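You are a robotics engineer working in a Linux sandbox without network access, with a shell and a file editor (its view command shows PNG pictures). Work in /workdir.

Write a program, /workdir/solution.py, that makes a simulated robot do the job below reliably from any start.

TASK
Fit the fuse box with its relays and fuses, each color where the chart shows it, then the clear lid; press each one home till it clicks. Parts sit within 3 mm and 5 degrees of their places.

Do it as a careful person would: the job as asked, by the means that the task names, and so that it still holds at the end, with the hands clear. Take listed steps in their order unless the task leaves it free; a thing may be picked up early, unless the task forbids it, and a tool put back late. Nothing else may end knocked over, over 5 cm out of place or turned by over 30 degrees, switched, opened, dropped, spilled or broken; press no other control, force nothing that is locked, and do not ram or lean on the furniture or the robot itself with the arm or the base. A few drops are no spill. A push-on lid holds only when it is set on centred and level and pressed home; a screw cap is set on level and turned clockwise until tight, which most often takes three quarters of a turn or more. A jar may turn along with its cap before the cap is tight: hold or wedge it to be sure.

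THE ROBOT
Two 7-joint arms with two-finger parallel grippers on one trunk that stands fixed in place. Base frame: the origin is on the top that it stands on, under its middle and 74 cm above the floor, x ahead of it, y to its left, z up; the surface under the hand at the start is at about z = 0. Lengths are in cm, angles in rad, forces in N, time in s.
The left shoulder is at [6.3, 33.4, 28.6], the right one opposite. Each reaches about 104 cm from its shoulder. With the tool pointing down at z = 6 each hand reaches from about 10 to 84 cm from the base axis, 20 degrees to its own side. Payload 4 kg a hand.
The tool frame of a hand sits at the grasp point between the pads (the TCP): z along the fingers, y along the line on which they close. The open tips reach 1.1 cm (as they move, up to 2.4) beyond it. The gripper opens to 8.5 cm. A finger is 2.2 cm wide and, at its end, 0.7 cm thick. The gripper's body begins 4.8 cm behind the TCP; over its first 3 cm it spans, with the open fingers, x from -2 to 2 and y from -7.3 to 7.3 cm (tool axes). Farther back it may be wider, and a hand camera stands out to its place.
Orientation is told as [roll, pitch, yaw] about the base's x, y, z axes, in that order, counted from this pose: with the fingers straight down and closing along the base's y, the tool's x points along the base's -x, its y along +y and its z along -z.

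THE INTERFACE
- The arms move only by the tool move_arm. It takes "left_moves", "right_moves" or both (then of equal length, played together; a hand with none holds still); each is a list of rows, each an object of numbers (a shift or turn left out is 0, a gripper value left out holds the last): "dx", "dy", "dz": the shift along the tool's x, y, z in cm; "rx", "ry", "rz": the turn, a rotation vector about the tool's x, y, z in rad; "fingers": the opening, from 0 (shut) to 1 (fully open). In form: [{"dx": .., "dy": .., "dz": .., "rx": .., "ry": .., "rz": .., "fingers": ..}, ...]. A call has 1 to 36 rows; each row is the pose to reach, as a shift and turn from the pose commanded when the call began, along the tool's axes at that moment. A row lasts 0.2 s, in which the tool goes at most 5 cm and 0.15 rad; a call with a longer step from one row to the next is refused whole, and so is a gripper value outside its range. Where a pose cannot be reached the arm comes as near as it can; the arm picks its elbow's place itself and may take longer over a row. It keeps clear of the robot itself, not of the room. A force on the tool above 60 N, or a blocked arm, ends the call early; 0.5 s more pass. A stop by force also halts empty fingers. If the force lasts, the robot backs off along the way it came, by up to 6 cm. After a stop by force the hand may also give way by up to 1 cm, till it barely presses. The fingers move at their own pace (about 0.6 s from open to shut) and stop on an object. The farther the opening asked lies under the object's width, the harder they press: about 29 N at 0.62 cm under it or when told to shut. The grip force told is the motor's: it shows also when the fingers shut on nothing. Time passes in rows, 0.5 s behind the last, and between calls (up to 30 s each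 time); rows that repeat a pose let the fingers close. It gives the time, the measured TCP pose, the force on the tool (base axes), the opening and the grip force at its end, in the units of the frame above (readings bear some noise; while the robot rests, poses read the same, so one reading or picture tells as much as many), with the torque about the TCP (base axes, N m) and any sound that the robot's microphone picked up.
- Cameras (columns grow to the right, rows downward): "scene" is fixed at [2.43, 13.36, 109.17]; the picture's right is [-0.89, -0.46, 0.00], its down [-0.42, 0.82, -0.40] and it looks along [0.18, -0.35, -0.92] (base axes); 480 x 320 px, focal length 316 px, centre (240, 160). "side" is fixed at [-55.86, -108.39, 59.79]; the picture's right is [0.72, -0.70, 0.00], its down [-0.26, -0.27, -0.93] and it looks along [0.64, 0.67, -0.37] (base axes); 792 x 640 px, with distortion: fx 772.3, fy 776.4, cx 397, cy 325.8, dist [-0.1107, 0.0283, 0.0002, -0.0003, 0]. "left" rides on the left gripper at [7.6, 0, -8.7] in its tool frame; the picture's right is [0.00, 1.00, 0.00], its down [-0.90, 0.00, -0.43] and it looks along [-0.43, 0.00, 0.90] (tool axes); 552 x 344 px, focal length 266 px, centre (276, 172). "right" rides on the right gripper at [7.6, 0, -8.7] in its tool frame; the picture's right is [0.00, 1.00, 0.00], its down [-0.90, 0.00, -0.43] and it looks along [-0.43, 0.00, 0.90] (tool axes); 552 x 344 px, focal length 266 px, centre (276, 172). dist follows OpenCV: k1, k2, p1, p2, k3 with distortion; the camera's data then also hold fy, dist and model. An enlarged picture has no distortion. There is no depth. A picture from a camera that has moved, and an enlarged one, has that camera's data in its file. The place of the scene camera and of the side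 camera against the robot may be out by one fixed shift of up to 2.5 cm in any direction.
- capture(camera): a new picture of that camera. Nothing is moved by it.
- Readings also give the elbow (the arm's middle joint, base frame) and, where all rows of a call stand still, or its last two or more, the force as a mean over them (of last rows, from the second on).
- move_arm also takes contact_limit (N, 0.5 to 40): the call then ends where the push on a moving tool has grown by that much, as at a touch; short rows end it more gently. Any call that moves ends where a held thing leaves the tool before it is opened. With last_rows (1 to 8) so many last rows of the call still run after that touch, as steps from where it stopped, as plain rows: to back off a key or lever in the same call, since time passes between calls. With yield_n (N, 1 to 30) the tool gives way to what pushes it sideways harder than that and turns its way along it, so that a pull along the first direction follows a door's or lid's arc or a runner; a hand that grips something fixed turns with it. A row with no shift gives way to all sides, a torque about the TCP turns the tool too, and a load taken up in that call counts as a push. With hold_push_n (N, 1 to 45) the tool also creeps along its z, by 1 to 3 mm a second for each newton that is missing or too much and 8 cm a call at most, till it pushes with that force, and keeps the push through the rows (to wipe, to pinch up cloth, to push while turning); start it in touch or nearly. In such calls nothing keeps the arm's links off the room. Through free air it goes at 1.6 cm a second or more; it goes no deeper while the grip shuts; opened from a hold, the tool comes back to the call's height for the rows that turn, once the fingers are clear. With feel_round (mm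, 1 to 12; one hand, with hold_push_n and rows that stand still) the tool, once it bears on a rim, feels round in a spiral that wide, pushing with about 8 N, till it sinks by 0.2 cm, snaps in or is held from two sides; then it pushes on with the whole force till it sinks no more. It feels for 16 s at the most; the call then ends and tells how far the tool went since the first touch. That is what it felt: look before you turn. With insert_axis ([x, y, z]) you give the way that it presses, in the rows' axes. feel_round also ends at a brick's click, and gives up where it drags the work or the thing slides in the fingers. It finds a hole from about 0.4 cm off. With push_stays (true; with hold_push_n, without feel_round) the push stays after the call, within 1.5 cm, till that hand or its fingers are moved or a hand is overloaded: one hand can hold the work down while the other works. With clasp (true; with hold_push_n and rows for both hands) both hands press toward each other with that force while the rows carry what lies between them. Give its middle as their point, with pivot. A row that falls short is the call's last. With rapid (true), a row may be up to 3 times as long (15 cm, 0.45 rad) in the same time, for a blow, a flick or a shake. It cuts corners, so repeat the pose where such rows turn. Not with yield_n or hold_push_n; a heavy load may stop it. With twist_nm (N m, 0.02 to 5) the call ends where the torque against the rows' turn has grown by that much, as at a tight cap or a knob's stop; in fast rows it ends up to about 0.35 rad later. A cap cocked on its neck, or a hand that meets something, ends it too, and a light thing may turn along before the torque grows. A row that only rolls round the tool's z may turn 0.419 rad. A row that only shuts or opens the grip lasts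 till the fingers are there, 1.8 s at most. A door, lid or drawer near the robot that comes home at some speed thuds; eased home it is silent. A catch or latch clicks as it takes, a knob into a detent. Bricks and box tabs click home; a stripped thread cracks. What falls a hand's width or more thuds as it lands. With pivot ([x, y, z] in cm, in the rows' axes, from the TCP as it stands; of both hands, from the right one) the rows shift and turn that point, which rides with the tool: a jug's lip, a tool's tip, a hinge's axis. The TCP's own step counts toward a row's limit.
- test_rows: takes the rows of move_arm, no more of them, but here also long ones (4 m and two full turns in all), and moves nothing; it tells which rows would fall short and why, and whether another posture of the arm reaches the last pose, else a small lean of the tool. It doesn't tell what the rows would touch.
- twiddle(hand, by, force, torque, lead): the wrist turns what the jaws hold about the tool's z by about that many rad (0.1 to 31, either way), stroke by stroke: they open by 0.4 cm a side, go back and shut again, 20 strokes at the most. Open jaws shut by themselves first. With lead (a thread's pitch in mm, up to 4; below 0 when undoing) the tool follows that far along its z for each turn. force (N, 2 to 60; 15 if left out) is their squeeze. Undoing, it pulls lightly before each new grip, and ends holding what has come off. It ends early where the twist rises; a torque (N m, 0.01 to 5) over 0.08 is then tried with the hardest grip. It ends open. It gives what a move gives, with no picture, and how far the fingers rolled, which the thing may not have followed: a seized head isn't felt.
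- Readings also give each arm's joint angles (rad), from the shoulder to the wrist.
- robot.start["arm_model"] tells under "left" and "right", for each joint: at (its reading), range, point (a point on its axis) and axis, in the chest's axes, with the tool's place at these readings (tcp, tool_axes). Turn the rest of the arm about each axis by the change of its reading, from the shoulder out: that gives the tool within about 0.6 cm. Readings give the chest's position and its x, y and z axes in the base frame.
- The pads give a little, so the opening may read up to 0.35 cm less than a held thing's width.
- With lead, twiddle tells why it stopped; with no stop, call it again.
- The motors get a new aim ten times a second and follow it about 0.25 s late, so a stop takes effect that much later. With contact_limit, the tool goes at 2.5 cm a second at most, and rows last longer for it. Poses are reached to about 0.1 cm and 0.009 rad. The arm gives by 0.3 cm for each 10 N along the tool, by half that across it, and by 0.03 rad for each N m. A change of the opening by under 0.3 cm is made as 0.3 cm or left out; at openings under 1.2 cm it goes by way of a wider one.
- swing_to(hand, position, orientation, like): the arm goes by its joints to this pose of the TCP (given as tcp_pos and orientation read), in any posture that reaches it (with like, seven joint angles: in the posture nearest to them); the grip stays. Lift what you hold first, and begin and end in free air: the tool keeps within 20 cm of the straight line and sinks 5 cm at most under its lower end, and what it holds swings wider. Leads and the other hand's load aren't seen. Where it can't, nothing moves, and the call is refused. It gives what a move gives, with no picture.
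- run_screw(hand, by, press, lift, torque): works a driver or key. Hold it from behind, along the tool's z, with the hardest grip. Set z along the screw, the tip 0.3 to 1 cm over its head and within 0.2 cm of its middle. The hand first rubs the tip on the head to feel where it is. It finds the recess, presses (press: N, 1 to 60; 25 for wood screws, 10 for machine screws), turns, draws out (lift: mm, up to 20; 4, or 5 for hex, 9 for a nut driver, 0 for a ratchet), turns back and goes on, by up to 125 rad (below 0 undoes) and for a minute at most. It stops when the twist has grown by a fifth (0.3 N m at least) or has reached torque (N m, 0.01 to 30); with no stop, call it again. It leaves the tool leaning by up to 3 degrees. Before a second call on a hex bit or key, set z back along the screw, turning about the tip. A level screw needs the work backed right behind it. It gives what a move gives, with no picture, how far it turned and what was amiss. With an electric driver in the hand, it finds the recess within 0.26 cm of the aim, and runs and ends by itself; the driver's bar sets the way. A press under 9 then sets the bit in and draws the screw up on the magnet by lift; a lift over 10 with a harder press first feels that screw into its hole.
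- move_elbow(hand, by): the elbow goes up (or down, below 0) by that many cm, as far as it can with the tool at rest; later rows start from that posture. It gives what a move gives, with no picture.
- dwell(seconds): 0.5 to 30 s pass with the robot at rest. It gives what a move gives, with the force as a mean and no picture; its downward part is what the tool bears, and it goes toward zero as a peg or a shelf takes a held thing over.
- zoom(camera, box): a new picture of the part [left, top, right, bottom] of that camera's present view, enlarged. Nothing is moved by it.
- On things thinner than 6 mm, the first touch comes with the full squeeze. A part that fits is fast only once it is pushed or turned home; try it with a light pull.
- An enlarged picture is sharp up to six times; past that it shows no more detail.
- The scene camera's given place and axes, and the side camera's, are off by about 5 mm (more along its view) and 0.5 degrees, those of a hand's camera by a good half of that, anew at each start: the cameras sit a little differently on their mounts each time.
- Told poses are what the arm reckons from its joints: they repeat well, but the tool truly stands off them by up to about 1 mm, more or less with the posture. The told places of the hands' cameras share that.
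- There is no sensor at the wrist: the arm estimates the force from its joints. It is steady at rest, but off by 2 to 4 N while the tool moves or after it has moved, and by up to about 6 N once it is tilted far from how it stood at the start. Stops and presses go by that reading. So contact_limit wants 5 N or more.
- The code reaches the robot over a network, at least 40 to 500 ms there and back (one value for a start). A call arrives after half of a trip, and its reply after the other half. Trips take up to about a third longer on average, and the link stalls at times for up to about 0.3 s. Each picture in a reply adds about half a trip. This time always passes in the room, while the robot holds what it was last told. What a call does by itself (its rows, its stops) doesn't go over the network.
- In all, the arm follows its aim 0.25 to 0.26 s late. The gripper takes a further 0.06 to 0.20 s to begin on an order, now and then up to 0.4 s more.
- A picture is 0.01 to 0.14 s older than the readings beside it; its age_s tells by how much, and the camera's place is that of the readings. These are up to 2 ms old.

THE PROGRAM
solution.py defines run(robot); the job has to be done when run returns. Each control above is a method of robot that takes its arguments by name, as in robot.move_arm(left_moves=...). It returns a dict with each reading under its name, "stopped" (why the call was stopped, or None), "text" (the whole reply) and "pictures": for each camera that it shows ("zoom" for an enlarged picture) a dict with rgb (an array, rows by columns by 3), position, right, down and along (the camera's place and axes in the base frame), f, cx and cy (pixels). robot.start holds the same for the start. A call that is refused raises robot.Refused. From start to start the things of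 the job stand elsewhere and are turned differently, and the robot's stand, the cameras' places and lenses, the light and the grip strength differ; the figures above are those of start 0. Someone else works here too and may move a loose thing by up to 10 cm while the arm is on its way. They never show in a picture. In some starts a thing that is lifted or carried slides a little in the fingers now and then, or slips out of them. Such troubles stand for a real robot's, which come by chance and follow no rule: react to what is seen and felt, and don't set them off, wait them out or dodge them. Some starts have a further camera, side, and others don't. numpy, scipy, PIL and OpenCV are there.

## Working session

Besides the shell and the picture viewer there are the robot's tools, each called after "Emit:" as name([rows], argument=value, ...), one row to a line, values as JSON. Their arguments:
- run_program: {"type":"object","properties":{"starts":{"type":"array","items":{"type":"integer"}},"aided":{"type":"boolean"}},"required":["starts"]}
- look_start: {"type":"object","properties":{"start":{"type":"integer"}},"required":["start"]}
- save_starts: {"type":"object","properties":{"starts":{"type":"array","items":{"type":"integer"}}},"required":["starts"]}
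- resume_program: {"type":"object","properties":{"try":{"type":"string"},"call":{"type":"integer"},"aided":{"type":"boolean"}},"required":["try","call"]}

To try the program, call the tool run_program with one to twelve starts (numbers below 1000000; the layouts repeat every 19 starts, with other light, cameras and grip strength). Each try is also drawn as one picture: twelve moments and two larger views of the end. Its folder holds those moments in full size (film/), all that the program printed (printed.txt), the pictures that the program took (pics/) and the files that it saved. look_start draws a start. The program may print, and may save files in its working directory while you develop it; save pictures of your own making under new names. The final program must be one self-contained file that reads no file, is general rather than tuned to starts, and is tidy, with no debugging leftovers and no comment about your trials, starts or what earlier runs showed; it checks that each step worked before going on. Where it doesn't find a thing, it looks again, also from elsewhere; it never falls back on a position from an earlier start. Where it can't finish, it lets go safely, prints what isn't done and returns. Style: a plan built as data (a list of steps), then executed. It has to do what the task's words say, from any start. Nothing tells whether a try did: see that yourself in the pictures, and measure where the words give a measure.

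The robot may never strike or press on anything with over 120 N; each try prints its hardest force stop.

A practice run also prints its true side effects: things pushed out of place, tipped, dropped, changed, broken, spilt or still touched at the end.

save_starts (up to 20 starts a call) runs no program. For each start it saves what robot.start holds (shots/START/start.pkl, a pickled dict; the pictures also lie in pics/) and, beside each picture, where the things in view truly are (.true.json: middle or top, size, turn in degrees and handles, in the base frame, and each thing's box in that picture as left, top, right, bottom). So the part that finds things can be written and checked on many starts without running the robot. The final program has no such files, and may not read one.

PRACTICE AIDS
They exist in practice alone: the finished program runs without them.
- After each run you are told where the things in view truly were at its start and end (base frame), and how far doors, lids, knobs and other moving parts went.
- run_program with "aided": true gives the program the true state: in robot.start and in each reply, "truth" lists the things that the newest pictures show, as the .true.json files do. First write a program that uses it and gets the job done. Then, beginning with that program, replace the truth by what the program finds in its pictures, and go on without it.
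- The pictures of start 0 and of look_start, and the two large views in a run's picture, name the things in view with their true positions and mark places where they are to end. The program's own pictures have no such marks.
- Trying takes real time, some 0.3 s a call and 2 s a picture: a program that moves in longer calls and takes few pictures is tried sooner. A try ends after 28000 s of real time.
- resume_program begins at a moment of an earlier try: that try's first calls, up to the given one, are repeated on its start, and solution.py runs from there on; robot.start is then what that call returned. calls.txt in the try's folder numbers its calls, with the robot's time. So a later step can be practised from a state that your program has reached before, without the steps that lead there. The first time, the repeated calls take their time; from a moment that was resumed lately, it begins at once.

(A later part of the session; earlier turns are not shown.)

```bash
cd /workdir; cat src/i_job.py; cat dev/hooks.py; cat dev/r6.py
```

```text
# ---------------------------------------------------------------------------- the job

# A step of the plan is tried so many times; the job ends at a vital one that does not work.
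Step = namedtuple("Step", "name action tries vital")
MOST_ROUNDS = 45
FAULTS = (Trouble, ArithmeticError, LookupError, ValueError, cv2.error)


class Job:
    """The actions of the plan, and the way back from a trouble."""

    def __init__(self, robot):
        self.rig = Rig(robot)
        self.place = Workplace(self.rig)
        self.survey, self.planner = Survey(self.place), Planner(self.place)
        self.worker = Worker(self.survey)
        self.colours, self.rounds = {LID_SOCKET: "black"}, Counter()

    def fold_arms(self):
        for hand in HANDS:
            tool = self.rig.tool(hand)
            self.rig.glide(hand, [shift(z=max(0.1, 33 - tool[2, 3])) @ tool], opening=3)
        self.park_arms()

    def park_arms(self):
        for hand in sorted(HANDS, key=lambda hand: self.rig.tool(hand)[2, 3], reverse=True):
            self.place.park(hand)

    def read_chart(self):
        if not self.survey.boxes:
            raise Trouble("the box is not measured")
        self.colours.update(zip(SOCKETS, self.survey.read_chart()))
        self.place.doubt = 0.0

    def find_things(self):
        self.park_arms()
        self.survey.align_scene()
        needed = Counter(map(family, self.colours.values()))
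        self.survey.search(lambda: not needed - Counter(family(thing.colour) for thing in self.place.loose),
                           self.place.box[:3, 3])

    def choose(self, colour):
        """The handiest loose thing of a colour; failing that, one of a like colour to look at again."""
        place = self.place

        def kin():
            return [thing for thing in place.loose if family(thing.colour) == family(colour)]

        def likely():
            return [thing for thing in kin() if not thing.dubious and (thing.colour == colour or len(thing.looks) < 2)]

        def rank(thing):
            doubts = thing.mishaps // 3 + 2 * thing.dubious + (thing.colour != colour) * (1 + len(thing.looks))
            return doubts, -thing.moves, apart(thing.frame, place.box)

        if not likely() and not self.survey.search(likely, place.box[:3, 3], colour):
            if KIND_OF[colour] is LID:  # its handle does not stand out against the box
                place.loose.append(Thing(colour, place.box @ shift(z=LID.seat), sought=True))
            if not kin():
                raise Trouble(f"nothing {colour} is to be found")
        thing = min(kin(), key=rank)
        thing.measured &= thing.colour == colour
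        return thing

    def fit(self, socket):
        """Bring a thing of the socket's colour home in it, move by move."""
        place = self.place
        while socket not in place.fitted:
            self.rounds[socket] += 1
            if self.rounds[socket] > MOST_ROUNDS:
                raise Trouble("the moves lead nowhere")
            colour = self.colours[socket]
            thing = next(iter(place.strays()), None) or self.choose(colour)
            try:
                if not thing.measured:
                    self.survey.inspect(thing)
                    continue
                move = self.planner.next_move(thing, socket) if thing.colour == colour else self.planner.relocate(thing)
                if move:
                    self.worker.carry_out(thing, move, socket)
                else:
                    self.make_room(thing)
            except Trouble:
                thing.mishaps += 1
                thing.measured &= thing.mishaps < 2
                raise

    def make_room(self, thing):
        """Measure or move away a neighbour of a thing that no hand gets at."""
        gaps = {other: min(block_distance(thing.position, block) for block in other.blocks())
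                for other in self.place.loose if other is not thing}
        for other in sorted((other for other in gaps if gaps[other] < 12), key=gaps.get):
            if not other.measured:
                return self.survey.inspect(other)
            move = self.planner.relocate(other, avoid=thing.position)
            if move:
                return self.worker.carry_out(other, move)
        raise Trouble(f"no hand gets at the {thing}")

    def complete(self):
        """Fit what had to be left out at first."""
        for socket in SOCKETS:
            self.fit(socket)

    def recover(self):
        """Leave the place of a trouble, and put down what the hand holds or look for what it has lost."""
        place, worker = self.place, self.worker
        if worker.slipped():
            where, lost = self.rig.tool(place.load.hand)[:3, 3], place.load.thing
            place.load, known = None, set(place.loose)
            worker.back_out()
            self.survey.search(lambda: any(family(thing.colour) == family(lost.colour)
                                           for thing in set(place.loose) - known), where, lost.colour)
        worker.back_out()
        if place.load:
            hand, thing, grasp, _ = place.load
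            goal, posture = self.planner.put_aside(hand, thing, grasp)
            worker.carry_to(posture)
            worker.set_down(goal)
            thing.measured = False

    def attempt(self, step):
        """Try a step till it works; tells whether it did."""
        for _ in range(step.tries):
            try:
                self.recover()
                step.action()
                return True
            except FAULTS as fault:
                print(f"{step.name}: {fault}")
                if not self.worker.slipped():
                    self.place.shun()
        return False

    def unfitted(self):
        return [f"{self.colours.get(socket, 'a')} {socket.kind.name}" if socket.kind is not LID else "lid"
                for socket in [*SOCKETS, LID_SOCKET] if socket not in self.place.fitted]


def make_plan(job):
    plan = [Step("fold the arms", job.fold_arms, 3, True),
            Step("find the box and the chart", job.survey.find_box_and_chart, 2, True)]
    plan += [Step(f"measure the box with the {hand} hand", partial(job.survey.calibrate, hand), 2, False) for hand in HANDS]
    plan += [Step("read the chart", job.read_chart, 3, True),
             Step("find the parts", job.find_things, 2, False)]
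    plan += [Step(f"fit socket {number}", partial(job.fit, socket), 8, False) for number, socket in enumerate(SOCKETS, 1)]
    plan += [Step("check the fitted parts", job.survey.check_fitted, 2, False),
             Step("fit what is left", job.complete, 12, True),
             Step("fit the lid", partial(job.fit, LID_SOCKET), 12, True)]
    return plan


def run(robot):
    job = Job(robot)
    for step in make_plan(job):
        if not job.attempt(step) and step.vital:
            break
    job.attempt(Step("clear the hands", job.park_arms, 4, False))
    unfitted = job.unfitted()
    print("Not fitted: " + ", ".join(unfitted) + "." if unfitted else "All parts and the lid have clicked home.")
import pickle, time, sys, types, traceback, builtins
LOG=open('log.txt','w'); T0=time.time(); RIG=[None]; CALLS=[0]
np.set_printoptions(precision=2,suppress=True,linewidth=250)
def log(*a):
    builtins.print(f"[{CALLS[0]} {RIG[0].readings['time_s'] if RIG[0] else 0:.0f}s {time.time()-T0:.0f}r]",*a,file=LOG,flush=True)
def print(*a):
    e=sys.exc_info()[1]
    if e is not None and not isinstance(e,Trouble): log('EXC',traceback.format_exc())
    log('PRINT',*a)
    if str(a[0]).startswith(('Not fit','All parts')): builtins.print(*a)
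def dump(name,p,**kw):
    d=dict(shot=dict(rgb=p.rgb,right=p.told[:3,0],down=p.told[:3,1],along=p.told[:3,2],position=p.told[:3,3],f=p.focal,cx=p.centre[0]+.5,cy=p.centre[1]+.5),fix=np.linalg.inv(p.told)@p.frame,hidden=np.packbits(p.hidden),bench=p.bench,truth=getattr(RIG[0],'truth',None),**kw)
    pickle.dump(d,open(f'{name}{CALLS[0]:04d}.pkl','wb'))
def true_frame(t):
    k=KIND_OF['black' if 'lid' in t['name'] else t['name'].split()[0]]
    if k is LID: return planar(*t['centre'][:2],np.radians(t['yaw']),t['centre'][2]+2.05)
    return shift(*t['centre'])@turn('z',np.radians(t['yaw']))@turn('x',np.radians(t['tilt']))@shift(z=k.pins/2)
def terr(frame):
    c=[t for t in getattr(RIG[0],'truth',None) or [] if 'chart' not in t['name']]
    if not c: return ''
    t=min(c,key=lambda t:np.linalg.norm(true_frame(t)[:3,3]-frame[:3,3])); T=true_frame(t)
    return f"| true {t['name']} d={(frame-T)[:3,3]} zz={frame[:3,2]@T[:3,2]:.3f} xx={frame[:3,0]@T[:3,0]:.3f} tilt={t['tilt']}"
def register():
    m=types.ModuleType(__name__); m.__dict__.update(globals()); sys.modules[__name__]=m
def checkpoint(job):
    rig=job.rig; r,rig.robot=rig.robot,None; rd=rig.readings; rig.readings={k:v for k,v in rd.items() if k not in('pictures','truth')}
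    pickle.dump((CALLS[0],job),open(f'state{CALLS[0]:04d}.pkl','wb')); rig.robot,rig.readings=r,rd
def restore(f,robot):
    register(); CALLS[0],job=pickle.load(open(f,'rb')); job.rig.robot=robot; RIG[0]=job.rig; JOB[0]=job; return job
def hook(cls,name):
    old=getattr(cls,name)
    def deco(f):
        setattr(cls,name,lambda self,*a,**k:f(lambda:old(self,*a,**k),self,*a,**k))
    return deco
JOB=[None]
@hook(Job,'__init__')
def _(old,self,robot): old(); RIG[0]=self.rig; JOB[0]=self; register()
@hook(Rig,'call')
def _(old,self,control,**a):
    try: r=old()
    except Trouble as e: log('  refused',control,str(e)[-60:]); raise
    CALLS[0]+=1
    if time.time()-T0>5400: log('TIMEOUT'); raise SystemError('dev timeout')
    if 'truth' in r: self.truth=r['truth']
    if r.get('heard'): log('  heard',r['heard'])
    if r['stopped'] and 'changed by as much' not in r['stopped'] and 'sank and bears' not in r['stopped']: log('  stopped',r['stopped'][:150])
    return r
@hook(Rig,'lower')
def _(old,self,hand,tool,step,force,*a):
    n=CALLS[0]; h=old()
    if force!=10 or h>.15 or CALLS[0]>n+1: log(f'  lower {force} h={h:.2f} calls={CALLS[0]-n}')
    return h
@hook(Rig,'grip')
def _(old,self,hand,o):
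    w=old()
    if o==0: log('  grip',w)
    return w
@hook(Rig,'check')
def _(old,self,hand,aim,reply):
    try: old()
    except Trouble: log('  MISS',hand,difference(aim,self.tool(hand)),self.tool(hand)[:3,3],self.joints(hand),reply[hand+'_contact_force'],[l for l in reply['text'].split('\n') if 'reach' in l]); raise
def _push(old,self,hand,force):
    T=self.tool(hand); old(); log('  push/feel',force,'went',difference(T,self.tool(hand))[:3],'z',round(self.tool(hand)[2,3],2),'w',self.opening(hand),self.clicked,self.readings[hand+'_contact_force'],(self.readings['stopped'] or '-')[29:60])
hook(Rig,'push')(_push); hook(Rig,'feel_in')(_push)
@hook(Job,'attempt')
def _(old,self,step):
    log('STEP',step.name); checkpoint(self); return old()
@hook(Job,'read_chart')
def _(old,self): old(); log(list(self.colours.values())[1:],self.place.chart[:2,3],np.degrees(heading(self.place.chart)))
@hook(Survey,'calibrate')
def _(old,self,h): old(); log(h,self.place.box[:2,3],np.degrees(heading(self.place.box)),100*difference(np.eye(4),self.rig.fix[h]))
@hook(Survey,'note')
def _(old,self,p,*a):
    before={t:(t.frame,t.measured) for t in self.place.loose}; old()
    new=[t for t in self.place.loose if t not in before]; gone=[t for t in before if t not in self.place.loose]
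    moved=[t for t in self.place.loose if t in before and before[t][1] and not t.measured]
    f=lambda ts:[(t.colour,*t.position.round(1).tolist()) for t in ts]
    if new or gone or moved: log('  note',*a,'new',f(new),'gone',f(gone),'moved',f(moved))
    if (new or gone or moved) and (self.place.fitted or self.place.load): dump('note',p,box=self.place.box,chart=self.place.chart,fitted=[(t.colour,t.frame) for t in self.place.fitted.values()])
_measure=measure
QUIET=[False]
_free=measure_freely
def measure_freely(ps,colour,point,taken,rng):
    QUIET[0]=True
    try: r=_free(ps,colour,point,taken,rng)
    finally: QUIET[0]=False
    log(f'  FREE {colour} fit={r[1]:.2f}',r[0][:3,3],r[0][2,:3],terr(r[0]))
    for i,p in enumerate(ps): dump(f'free{CALLS[0]:04d}_{i}',p,colour=colour,point=point,taken=taken,box=JOB[0].place.box)
    return r
def measure(p,colour,point,ground,known=None):
    r=_measure(p,colour,point,ground,known)
    if QUIET[0]: return r
    log(f'  measure {colour} fit={r[1]:.2f} certain={r[2]}',r[0] is not None and terr(r[0]))
    if r[1]<.42 or (r[0] is not None and ' zz=1.000' not in terr(r[0]) and ' zz=0.99' not in terr(r[0]) and terr(r[0])): dump('meas',p,colour=colour,point=point,ground=ground,known=known)
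    return r
_face=face_colour
def face_colour(p,colour,frame):
    c=_face(p,colour,frame)
    if c!=colour: log('  COLOUR',colour,'->',c); dump('face',p,colour=colour,frame=frame)
    return c
@hook(Survey,'locate_box')
def _(old,self,hand,so):
    b=old(); B=self.boxes.get(hand,self.place.box); log('  box',(b-B)[:2,3],round(np.degrees(wrap(heading(b)-heading(B))),2),'same' if b is B else '',terr(self.rig.tool(hand)@self.place.load.grasp.held)); return b
@hook(Worker,'carry_out')
def _(old,self,t,m,so=None):
    log('MOVE',t,t.position,m.hand,'->',m.goal[:3,3],'up' if m.goal[2,2]>.9 else 'side',f'cost {m.cost:.1f} slant {np.arccos(-m.grasp.tool[2,2].clip(-1,1)):.2f} w {m.grasp.width}'); old()
_lid=measure_lid
def measure_lid(ps,point,box,rng):
    r=_lid(ps,point,box,rng)
    log(f'  LID fit={r[1]:.2f}',r[0][:3,3],r[0][2,:3],carry(r[0],(0,0,-2.05)),[(t['centre'],t['tilt']) for t in getattr(RIG[0],'truth',[]) if 'lid' in t['name']])
    for i,p in enumerate(ps): dump(f'lid{CALLS[0]:04d}_{i}',p,point=point,box=box)
    return r
LEFT=[3]; DR=[None]
@hook(Worker,'set_in')
def _(old,self,socket,goal):
    place,rig=self.place,self.rig; hand,thing,grasp,_=place.load
    if DR[0] is None: DR[0]=np.random.default_rng(int(abs(place.box[0,3])*1e5))
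    rng=DR[0]
    if socket.kind is not LID or not LEFT[0]: return old()
    LEFT[0]-=1; T=rig.tool(hand); amp=(.1,12,4)[LEFT[0]]
    for _ in range(30):
        t=shift(*rng.uniform(-amp,amp,2),-rng.choice([0,3,6]))@T@turn('z',rng.uniform(-1,1)*amp*.05)
        j,ok=rig.arms[hand].follow(t,rig.joints(hand))
        if ok[0] and place.space(hand).clearance(j)[0]>.1: break
    else: return old()
    rig.glide(hand,[t]); rig.grip(hand,grasp.width+1); rig.call('dwell',seconds=.6); rig.glide(hand,[T]); rig.grip(hand,0); place.photo(hand); place.photo('scene')
    c=[x for x in getattr(rig,'truth',[]) if 'lid' in x['name']]
    log('DROP',thing,t[:3,3],'->',[(carry(np.linalg.inv(place.box),x['centre']).round(1).tolist(),x['tilt']) for x in c])
    raise Trouble('forced drop')
```

```bash
cd /workdir; grep -A25 -m1 EXC runs/023_start42/log.txt; cat src/a_head.py src/c_tparts.py
```

```text
[102 204s 180r] EXC Traceback (most recent call last):
  File "solution.py", line 2104, in attempt
    step.action()
    ~~~~~~~~~~~^^
  File "solution.py", line 2053, in fit
    self.survey.inspect(thing)
    ~~~~~~~~~~~~~~~~~~~^^^^^^^
  File "solution.py", line 1607, in inspect
    fit, certain = look()
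                   ~~~~^^
  File "solution.py", line 1604, in look
    return self.measure(self.fresh_view(thing.position, VIEW_DISTANCE[thing.kind], tried, end_on, thing), thing)
           ~~~~~~~~~~~~^^^^^^^^^^^^^^^^^^^^^^^^^^^^^^^^^^^^^^^^^^^^^^^^^^^^^^^^^^^^^^^^^^^^^^^^^^^^^^^^^^^^^^^^^
  File "solution.py", line 1560, in measure
    frame, fit, certain = measure(picture, thing.colour, thing.position, ground, before if thing.measured else None)
                          ~~~~~~~^^^^^^^^^^^^^^^^^^^^^^^^^^^^^^^^^^^^^^^^^^^^^^^^^^^^^^^^^^^^^^^^^^^^^^^^^^^^^^^^^^^
  File "solution.py", line 2232, in measure
    log(f'  measure {colour} fit={r[1]:.2f} certain={r[2]}',r[0] is not None and terr(r[0]))
                                                                                 ~~~~^^^^^^
  File "solution.py", line 2160, in terr
    t=min(c,key=lambda t:np.linalg.norm(true_frame(t)[:3,3]-frame[:3,3])); T=true_frame(t)
  File "solution.py", line 2160, in <lambda>
    t=min(c,key=lambda t:np.linalg.norm(true_frame(t)[:3,3]-frame[:3,3])); T=true_frame(t)
                                        ~~~~~~~~~~^^^
  File "solution.py", line 2154, in true_frame
    k=KIND_OF['black' if 'lid' in t['name'] else t['name'].split()[0]]
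"""Fit a fuse box with its relays and fuses as its chart shows, then close it with its lid.

The parts lie on their sides.  Each is taken with a slanted hand, stood upright on the
bench, taken again from above, set into its socket and pressed home.  Lengths are in cm,
angles in rad, forces in N; a pose is a 4 x 4 matrix in the base frame.
"""
import heapq
import itertools
from collections import Counter, namedtuple
from contextlib import suppress
from dataclasses import dataclass, field
from functools import partial

import cv2
import numpy as np
from scipy.optimize import least_squares
from scipy.spatial.transform import Rotation

HANDS = ("left", "right")
UP = np.array([0.0, 0.0, 1.0])

# A part's frame lies in the middle of its body, x along its wide side, z toward its printed top.
# half: half sizes of the body; pins: their length below it; seat: height of the middle when home;
# grip: how far below its top the finger tips go; push: the force that takes it home.
# The lid's body is its handle, with the tray as pins.
Kind = namedtuple("Kind", "name half pins seat grip push")
DECK = 4.0
FUSE = Kind("fuse", (0.85, 0.7, 1.45), 0.0, DECK + 0.25, 1.25, 20)
RELAY = Kind("relay", (1.5, 1.2, 1.275), 1.05, DECK + 1.3, 1.8, 22)
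LID = Kind("lid", (3.25, 0.68, 0.85), 4.1, DECK + 4.25, 1.35, 34)
LID_HALF = (10.8, 7.8)
KIND_OF = {"red": FUSE, "pink": FUSE, "yellow": FUSE, "green": FUSE, "blue": FUSE,
           "orange": RELAY, "gray": RELAY, "white": RELAY, "black": LID}

# The box's frame lies on the bench under its middle, x along the rows, y toward the relays.
Socket = namedtuple("Socket", "kind x y")
SOCKETS = ([Socket(RELAY, 4.8 * i - 7.2, 4.7) for i in range(4)]
           + [Socket(FUSE, 3.6 * i - 7.2, y) for y in (0.0, -4.4) for i in range(5)])
LID_SOCKET = Socket(LID, 0.0, 0.0)
BOX_HALF = (10.6, 7.6)
OUTLINE = (3.24, 2.68)
LABEL_DROP = {RELAY: 2.0, FUSE: 1.45}
LABEL_HEIGHT = 0.63

# The chart's face, and the drawing of the box on it.
CHART_HALF = (21.0, 15.0)
CHART_ROWS = {4.7: 7.95, 0.0: 0.7, -4.4: -6.3}
CHART_SCALE = 1.8


class Trouble(Exception):
    """A step did not go as meant; the job looks again and goes on from what it then sees."""


# ---------------------------------------------------------------------------- poses

def pose(rotation=np.eye(3), position=(0.0, 0.0, 0.0)):
    result = np.eye(4)
    result[:3, :3], result[:3, 3] = rotation, position
    return result


def shift(x=0.0, y=0.0, z=0.0):
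    return pose(position=(x, y, z))


def turn(axis, angle):
    i, j = {"x": (1, 2), "y": (2, 0), "z": (0, 1)}[axis]
    result = np.eye(4)
    result[i, i] = result[j, j] = np.cos(angle)
    result[j, i], result[i, j] = np.sin(angle), -np.sin(angle)
    return result


def planar(x, y, yaw, z=0.0):
    return shift(x, y, z) @ turn("z", yaw)


def nudge(six):
    """The pose of a shift and a rotation vector."""
    return pose(Rotation.from_rotvec(six[3:]).as_matrix(), six[:3])


def difference(start, end):
    """The shift and rotation vector that lead from one pose to another, in the first one's axes."""
    step = np.linalg.inv(start) @ end
    return np.concatenate([step[:3, 3], Rotation.from_matrix(step[:3, :3]).as_rotvec()])


def carry(frame, points):
    return np.asarray(points, float) @ frame[:3, :3].T + frame[:3, 3]


def corners(half):
    return np.array(list(itertools.product((-1, 1), repeat=3))) * half


def heading(frame):
    return np.arctan2(frame[1, 0], frame[0, 0])


def apart(first, second):
    """The distance over the bench between two poses."""
    return np.linalg.norm(first[:2, 3] - second[:2, 3])


def wrap(angle):
    return (angle + np.pi) % (2 * np.pi) - np.pi


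def unit(vectors):
    return vectors / np.linalg.norm(vectors, axis=-1, keepdims=True)


DOWN = turn("y", np.pi)
CHART_FACE = shift(0, -9.75, 0.6) @ turn("x", np.pi / 3) @ shift(y=CHART_HALF[1])
# ---------------------------------------------------------------------------- parts in pictures

ON_WIDE_SIDE = turn("x", np.pi / 2)
ON_NARROW_SIDE = turn("x", np.pi / 2) @ turn("z", np.pi / 2)
ON_HEAD = turn("x", np.pi)
PINS = np.array([(x, y, -RELAY.half[2] - RELAY.pins / 2) for x in (-0.85, 0.85) for y in (-0.65, 0.65)])
PIN_HALF = (0.32, 0.04, RELAY.pins / 2)
ROUNDING = 0.02
HUE_RANGES = {"red": (-25, 50), "blue": (110, 175), "green": (-175, -120), "yellow": (-100, -73), "orange": (-71, -30)}
PALEST = {"red": 0.32, "blue": 0.2, "green": 0.25}
BRASS = (-82, -59)


def resting(kind, attitude):
    """The pose of a thing that rests at the origin in an attitude."""
    extent = np.abs(attitude[2, :3]) @ kind.half
    return shift(z=extent + kind.pins * (attitude[2, 2] > 0.9)) @ attitude


def leaning(frame):
    return np.abs(frame[2, :3]).max() < 0.999


def grow(mask, pixels):
    """A mask widened, or narrowed if pixels is below zero."""
    size = 2 * max(1, int(round(abs(pixels)))) + 1
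    change = cv2.dilate if pixels > 0 else cv2.erode
    return change(np.uint8(mask), cv2.getStructuringElement(cv2.MORPH_ELLIPSE, (size, size))) > 0


def family(colour):
    """Red and pink, and gray and white, are found alike and told apart afterwards."""
    return {"pink": "red", "white": "gray"}.get(colour, colour)


def colour_mask(picture, colour, glare=False):
    """The pixels that look like a thing of a colour's family; with glare, the paler ones as well."""
    colour = family(colour)
    if colour in HUE_RANGES:
        mask = picture.hued(*HUE_RANGES[colour], PALEST.get(colour, VIVID) if glare else VIVID)
    else:
        mask = picture.plain & (picture.black == (colour == "black"))
    if glare and colour == "red":
        mask |= picture.clipped & (picture.tint[..., 1] > 0.27)
    return mask & ~picture.hidden


def shade(picture, colour, face, scale):
    """Which of two like colours the pixels of an upward face have; gray is darker than lit wood near it."""
    if family(colour) == "red":
        return "pink" if np.median(picture.hue[face]) > 6 else "red"
    if family(colour) == "gray":
        away = cv2.distanceTransform(np.uint8(~face), cv2.DIST_L2, 3) / scale
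        ground = picture.light[(away < 4) & picture.wood & ~picture.hidden]
        light = np.median(picture.light[face]) - (np.percentile(ground, 90) if len(ground) > 20 else 0)
        return "white" if light > 0.07 else "gray"
    return colour


def face_colour(picture, colour, frame):
    """The colour of a resting thing's upward face; None if it is not of the colour's family."""
    half = np.array(KIND_OF[colour].half)
    tops = carry(frame, corners(half))
    face = picture.cover(tops[tops[:, 2] > frame[2, 3]])
    scale = picture.scale(frame[:3, 3])
    face = grow(face, -0.15 * scale) & ~picture.hidden
    own = face & colour_mask(picture, colour, True)
    if own.sum() <= (0.55 if family(colour) == "gray" else 0.4) * face.sum():
        return None
    return shade(picture, colour, own, scale)


# A blob: its colour, where it lies and points, whether it is seen well enough to go by, and on plain wood.
Sighting = namedtuple("Sighting", "colour point yaw sound alone")
# For the blob of each kind: its least area, and the least and greatest half width.
BLOB_SIZES = {FUSE: (1.2, 0.35, 1.6), RELAY: (3.5, 0.8, 2.3), LID: (4.5, 0.45, 1.2)}


def sightings(picture, colour, covered, raised):
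    """The blobs with the colour and size of a part or the lid's handle.

    covered marks the pixels to pass over, raised those where a thing would lie as high as the deck.
    """
    border = grow(np.pad(np.zeros(picture.shape), 1, constant_values=1), 2)[1:-1, 1:-1]
    found, cut = [], border | grow(picture.hidden | covered, 2)
    mask = grow(grow(colour_mask(picture, colour) & ~covered, -1), 1)
    depth = cv2.distanceTransform(np.uint8(mask), cv2.DIST_L2, 5)
    count, labels, stats, middles = cv2.connectedComponentsWithStats(np.uint8(mask))
    kind = KIND_OF[colour]
    least, thinnest, thickest = BLOB_SIZES[kind]
    for i in range(1, count):
        high = raised[int(middles[i, 1]), int(middles[i, 0])]
        height = DECK * high + (kind.pins + 1.4 if kind is LID else 1.2 * kind.half[1])
        place = picture.onto(middles[i], height)
        scale = picture.scale(place)
        if not least < stats[i, cv2.CC_STAT_AREA] / scale ** 2 < 22 or np.linalg.norm(place) > 115:
            continue
        blob = labels == i
        thickness = depth[blob].max() / scale
        if not thinnest < thickness < thickest or (high and scale < 5):
            continue
        whole, inside = not cut[blob].any(), not border[blob].any()
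        blob &= grow(depth > 0.6 * thickness * scale, 0.8 * thickness * scale)
        around = grow(blob, 1.4 * scale) & ~grow(blob, 0.8 * scale)
        points = picture.onto(np.argwhere(blob)[:, ::-1], height)
        sizes, axes = np.linalg.eigh(np.cov(points[:, :2].T))
        length, woody = np.sqrt(12 * sizes[1]), (picture.off_wood[around] < 0.16).mean()
        if kind is LID:
            fits = sound = 5.4 < length < 7.8 and not cut[blob].any() and woody > 0.7
        else:
            fits = length < 5.5 and mask[around].mean() < 0.25 and (high or woody > 0.3)
            sound = whole or (inside and (high or colour != "gray"))
        if fits:
            yaw = np.arctan2(axes[1, 1], axes[0, 1])
            found.append(Sighting(shade(picture, colour, blob, scale), points.mean(0), yaw, sound, whole and woody > 0.85))
    return found


class Edges:
    """The edges in a picture, to which the edges of a block are fitted."""

    MIDDLES = np.array([p for p in itertools.product((-1, 0, 1), repeat=3) if np.count_nonzero(p) == 2])
    ENDS = MIDDLES[:, None] + np.array([[-1], [1]]) * (MIDDLES == 0)[:, None]

    def __init__(self, picture, point):
        self.picture, self.scale = picture, picture.scale(point)
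        values = np.dstack([picture.light, 2 * picture.tint]).astype(np.float32)
        values = cv2.GaussianBlur(values, (0, 0), 0.015 * self.scale)
        slopes = (np.gradient(values, axis=1) + 1j * np.gradient(values, axis=0)) * self.scale
        doubled = (slopes ** 2).sum(2)
        size = int(0.06 * self.scale) * 2 + 3
        doubled /= cv2.dilate(np.abs(doubled), np.ones((size, size))) + 0.6 ** 2
        doubled[grow(picture.hidden, 0.05 * self.scale)] = 0
        self.sharp, self.blurred = np.dstack([doubled.real, doubled.imag]).astype(np.float32), {}

    def score(self, frames, half, blur):
        """For each pose of a block, the share of its visible edges that lie on the picture's."""
        if blur not in self.blurred:
            self.blurred[blur] = cv2.GaussianBlur(self.sharp, (0, 0), blur * self.scale) * np.hypot(1, blur / 0.03)
        rotations, positions = frames[:, :3, :3], frames[:, None, :3, 3]
        eye = (self.picture.frame[:3, 3] - positions) @ rotations
        visible = (eye * self.MIDDLES > half).any(2)
        ends = (self.ENDS * np.subtract(half, ROUNDING)).reshape(-1, 3) @ rotations.transpose(0, 2, 1) + positions
        ends = self.picture.project(ends).reshape(-1, 2, 2).astype(np.float32)
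        line = ends[:, 1] - ends[:, 0]
        pixels = ends[:, :1] + np.linspace(0.1, 0.9, 10, dtype=np.float32)[:, None] * line[:, None]
        seen = cv2.remap(self.blurred[blur], pixels.reshape(len(frames), -1, 2), None, cv2.INTER_LINEAR)
        seen = seen.reshape(-1, 10, 2).mean(1) @ (1, 1j)
        line = line @ (1, 1j)
        along = -(seen * np.exp(-2j * np.angle(line))).real.reshape(visible.shape)
        lengths = np.abs(line).reshape(visible.shape) * visible
        return (along * lengths).sum(1) / lengths.sum(1)

    def best(self, frames, half, blur):
        scores = self.score(frames, half, blur)
        return frames[scores.argmax()], scores.max()

    def refine(self, frame, half, axes):
        """Shift a block across the third of some axes and turn it about that one till it fits best."""
        for step in (0.12, 0.06, 0.03, 0.012):
            moves = np.linalg.inv(axes) @ pose(position=frame[:3, 3])
            centre = axes @ pose(position=moves[:3, 3])
            steps = np.arange(-3, 4) * step
            frames = centre @ planar_grid(steps, steps / max(half)) @ np.linalg.inv(centre) @ frame
            frame, score = self.best(frames, half, max(step / 2, 0.02))
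        return frame, score


def planar_grid(offsets, yaws):
    """Poses for all offsets along x and y with all yaws."""
    x, y, yaw = (values.ravel() for values in np.meshgrid(offsets, offsets, yaws))
    frames = np.tile(np.eye(4), (len(x), 1, 1))
    frames[:, :3, :3], frames[:, 0, 3], frames[:, 1, 3] = spin(UP, yaw), x, y
    return frames


def blob_middle(picture, colour, point, reach):
    """The middle pixel of the blob of a colour that is nearest a point, if one is within reach."""
    scale = picture.scale(point)
    mask = grow(colour_mask(picture, colour, True), -0.15 * scale)
    _, _, stats, middles = cv2.connectedComponentsWithStats(np.uint8(mask))
    middles = middles[1:][stats[1:, cv2.CC_STAT_AREA] > 0.6 * scale ** 2]
    gaps = np.linalg.norm(middles - picture.project(point), axis=1) / scale
    return middles[gaps.argmin()] if (gaps < reach).any() else None


def pin_evidence(picture, frame):
    """How well a relay's pins explain the brass round it, from 0 to 1."""
    body = picture.cover_blocks([(frame, RELAY.half)], 0.08)
    pins = picture.cover_blocks([(frame @ shift(*pin), PIN_HALF) for pin in PINS], 0.03)
    near = picture.cover_blocks([(frame, RELAY.half)], RELAY.pins + 0.2) & ~picture.hidden
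    brass = (picture.hued(*BRASS) | (picture.clipped & picture.plain & ~body)) & near
    scale = picture.scale(frame[:3, 3])
    brass = grow(grow(brass, -0.06 * scale), 0.06 * scale)
    wrong = (brass & ~pins & ~body).sum() + (pins & ~body & near & ~brass).sum()
    return 1 - wrong / (wrong + (brass & pins).sum() + 0.4 * scale ** 2)


def evidence(picture, colour, frame):
    """What speaks for a pose besides its edges: a relay's pins, or that a fuse's colour ends with it."""
    kind = KIND_OF[colour]
    if kind is FUSE:
        inner, outer = (picture.cover_blocks([(frame, kind.half)], margin) for margin in (0.12, 0.35))
        return -0.6 * (colour_mask(picture, colour) & outer & ~inner).sum() / max((outer & ~inner).sum(), 1)
    return 0.4 * pin_evidence(picture, frame) if kind is RELAY else 0.0


def printed(picture, frame, end):
    """Whether one end (1 or -1) of a fuse bears its number; None if that end is not in view."""
    face = frame @ shift(z=end * FUSE.half[2])
    facing = end * unit(picture.frame[:3, 3] - face[:3, 3]) @ face[:3, 2]
    points = carry(face, spread(0.55, 0.38, 0.03))
    if facing < 0.3 or not picture.sample(~picture.hidden, points).all():
        return None
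    brightness = picture.sample(cv2.GaussianBlur(np.log(picture.rgb.sum(2) + 9.0), (0, 0), 0.8), points)
    slopes = np.column_stack([points - points.mean(0), np.ones(len(points))])
    return bool((brightness - slopes @ np.linalg.lstsq(slopes, brightness, rcond=1e-6)[0]).std() > 0.07)


def measure(picture, colour, point, ground, known=None):
    """The pose of a thing that rests near a point, how well it fits, and whether its top end is certain.

    A pose that is known from earlier pictures is preferred as long as it fits about as well.
    """
    kind, middle = KIND_OF[colour], blob_middle(picture, colour, point, 2.5)
    if middle is None:
        middle = picture.project(point + 0.4 * UP)
    edges = Edges(picture, point)
    grid = planar_grid(np.linspace(-0.8, 0.8, 9), np.linspace(0, np.pi, 32 if kind is LID else 24, endpoint=False))
    attitudes = [(np.eye(4), 0.0), (ON_WIDE_SIDE, 0.0), (ON_NARROW_SIDE, 0.03), (ON_HEAD, 0.03)]
    choices = []
    for attitude, doubt in attitudes[:{LID: 1, FUSE: 3, RELAY: 4}[kind]]:
        rest = shift(z=ground) @ resting(kind, attitude)
        frames = shift(*picture.onto(middle, rest[2, 3] + 0.4)[:2]) @ grid @ rest
        scores = edges.score(frames, kind.half, 0.12)
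        for _ in range(3):
            start = frames[scores.argmax()]
            scores[np.abs(frames[:, :2] - start[:2]).max((1, 2)) < 0.45] = -1
            frame, fit = edges.refine(start, kind.half, np.eye(4))
            for twin in (frame, pose(turn("z", np.pi)[:3, :3] @ frame[:3, :3], frame[:3, 3])):
                choices.append((fit - doubt + evidence(picture, colour, twin), fit, twin))
    if known is not None:
        frame, fit = edges.refine(known, kind.half, picture.frame if leaning(known) else np.eye(4))
        choices.append((fit + 0.06 + 0.15 * leaning(known) + evidence(picture, colour, frame), fit, frame))
    best, fit, frame = max(choices, key=lambda choice: choice[0])
    if kind is FUSE:
        top, bottom = printed(picture, frame, 1), printed(picture, frame, -1)
        if top is False or bottom:
            frame = frame @ turn("y", np.pi)
        return frame, fit, top is not None or bottom is not None
    rivals = [score for score, _, other in choices if other[:3, 2] @ frame[:3, 2] < 0.8]
    return frame, fit, max(rivals, default=-1) < best - 0.08


def levelled(frame):
    """The nearest pose in which one of the axes is upright."""
    up, rotation = np.abs(frame[2, :3]).argmax(), frame[:3, :3] * [[1], [1], [0]]
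    rotation[:, up] = np.sign(frame[2, up]) * UP
    left, _, right = np.linalg.svd(rotation)
    return pose(left @ right, frame[:3, 3])


def anneal(frames, rate, steps, size, rng):
    """The pose of a thing of some size that rates best, found from many by ever smaller random steps."""
    for step in steps:
        sixes = rng.normal(0, 0.55 * step, (2500 // len(frames), 6)) / np.repeat((1, size), 3)
        tries = frames[:, None] @ np.array([np.eye(4), *map(nudge, sixes)])
        scores = rate(tries.reshape(-1, 4, 4), 0.6 * step + 0.01).reshape(len(frames), -1)
        best = np.argsort(-scores.max(1))[:int(0.6 * len(frames)) + 1]
        frames = tries[best, scores[best].argmax(1)]
    return frames[0]


def carry_each(frames, points):
    return points @ frames[:, :3, :3].transpose(0, 2, 1) + frames[:, None, :3, 3]


def measure_freely(pictures, colour, point, taken, rng):
    """The pose of a thing that lies anyhow over a point, from pictures of several sides, and how well it fits.

    taken lists the blocks where it cannot be.  A level pose is preferred to a leaning one.
    """
    kind, half = KIND_OF[colour], np.array(KIND_OF[colour].half)
    views = [Edges(picture, point) for picture in pictures]
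    masks = [cv2.GaussianBlur(colour_mask(view.picture, colour, True) + 0.5 * view.picture.hidden, (0, 0), 0.1 * view.scale)
             for view in views]

    def filled(points):
        gaps = np.min([block_distance(points.mean(1), block) for block in taken], 0)
        return np.mean([picture.sample(mask, points).mean(1) for picture, mask in zip(pictures, masks)], 0) - (gaps < 0.1)

    def rate(frames, blur):
        fits = np.mean([view.score(frames, half, blur) for view in views], 0)
        return fits + 0.5 * filled(carry_each(frames, corners(0.75 * half))), fits

    places = np.vstack([spread(3, 3, 0.25, z) for z in np.arange(0.5, 9, 0.25)]) + point * (1, 1, 0)
    votes = filled(places[:, None] + unit(Edges.MIDDLES) * half.mean()) - 0.02 * np.linalg.norm((places - point)[:, :2], axis=1)
    frames = np.array([pose(rotation, start) for start in (places[votes.argmax()], point)
                       for rotation in Rotation.from_quat(rng.normal(size=(100, 4))).as_matrix()])
    found = anneal(frames, lambda *args: rate(*args)[0], (0.25, 0.2, 0.15, 0.12, 0.09, 0.06, 0.04, 0.02), 1, rng)
    free = [found @ turn("x", quarter * np.pi / 2) for quarter in range(0, 4, 1 if kind is RELAY else 2)]
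    choices = [(frame, 0.12) for frame in free] + [(levelled(frame), 0.05) for frame in free]
    choices += [(measure(picture, colour, point * (1, 1, 0) + (ground + 1) * UP, ground)[0], 0.0)
                for picture in pictures for ground in (0, DECK)]
    scores, fits = rate(np.array([frame for frame, _ in choices]), 0.05)
    scores += [np.mean([evidence(picture, colour, frame) for picture in pictures]) - doubt for frame, doubt in choices]
    return choices[scores.argmax()][0], fits[scores.argmax()]


def measure_lid(pictures, point, box, rng):
    """The pose of a lid that lies near a point and may lean on the box, and how well it fits."""
    views = [Edges(picture, point) for picture in pictures]
    darks = [np.where(picture.hidden, 0.5, picture.black & (picture.vivid < 0.3)) for picture in pictures]
    tray, tray_half = shift(z=-LID.half[2] - LID.pins / 2), np.array([*LID_HALF, LID.pins / 2])
    bar = np.vstack([spread(3, 0.45, 0.75, z) for z in (-0.6, 0.6)])

    def rate(frames, blur):
        return np.mean([view.score(frames, LID.half, min(blur, 0.2)) + view.score(frames @ tray, tray_half, blur)
                        + view.picture.sample(dark, carry_each(frames, bar)).mean(1) - 1
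                        for view, dark in zip(views, darks)], 0) / 2

    count = 30000
    leans = Rotation.from_rotvec(rng.normal(0, 0.25, (count, 3)) * rng.random((count, 1)) ** 0.3 * (1, 1, 0))
    frames = np.tile(np.eye(4), (count, 1, 1))
    frames[:, :3, :3] = leans.as_matrix() @ spin(UP, rng.uniform(0, np.pi, count))
    frames[:, :2, 3] = point[:2] + rng.normal(0, 4.5, (count, 2))
    feet = carry_each(np.linalg.inv(box) @ frames @ tray, rim(*LID_HALF, 2.6, -LID.pins / 2))
    over_deck = (np.abs(feet[..., :2]) < np.add(BOX_HALF, 0.5)).all(2)
    frames[:, 2, 3] = (over_deck * (DECK + rng.uniform(-0.7, 2.6, (count, 1))) - feet[..., 2]).max(1)
    scores = np.concatenate([rate(some, 0.5) for some in np.split(frames, 10)])
    frame = anneal(frames[np.argsort(-scores)[:300]], rate, np.geomspace(0.9, 0.05, 12), 9, rng)
    fit, on_bench = rate(frame[None], 0.06)[0], resting(LID, np.eye(4))
    if frame[2, 3] < on_bench[2, 3] + 0.2:
        return planar(*frame[:2, 3], heading(frame)) @ on_bench, fit
    return frame @ shift(z=0.2), fit
```

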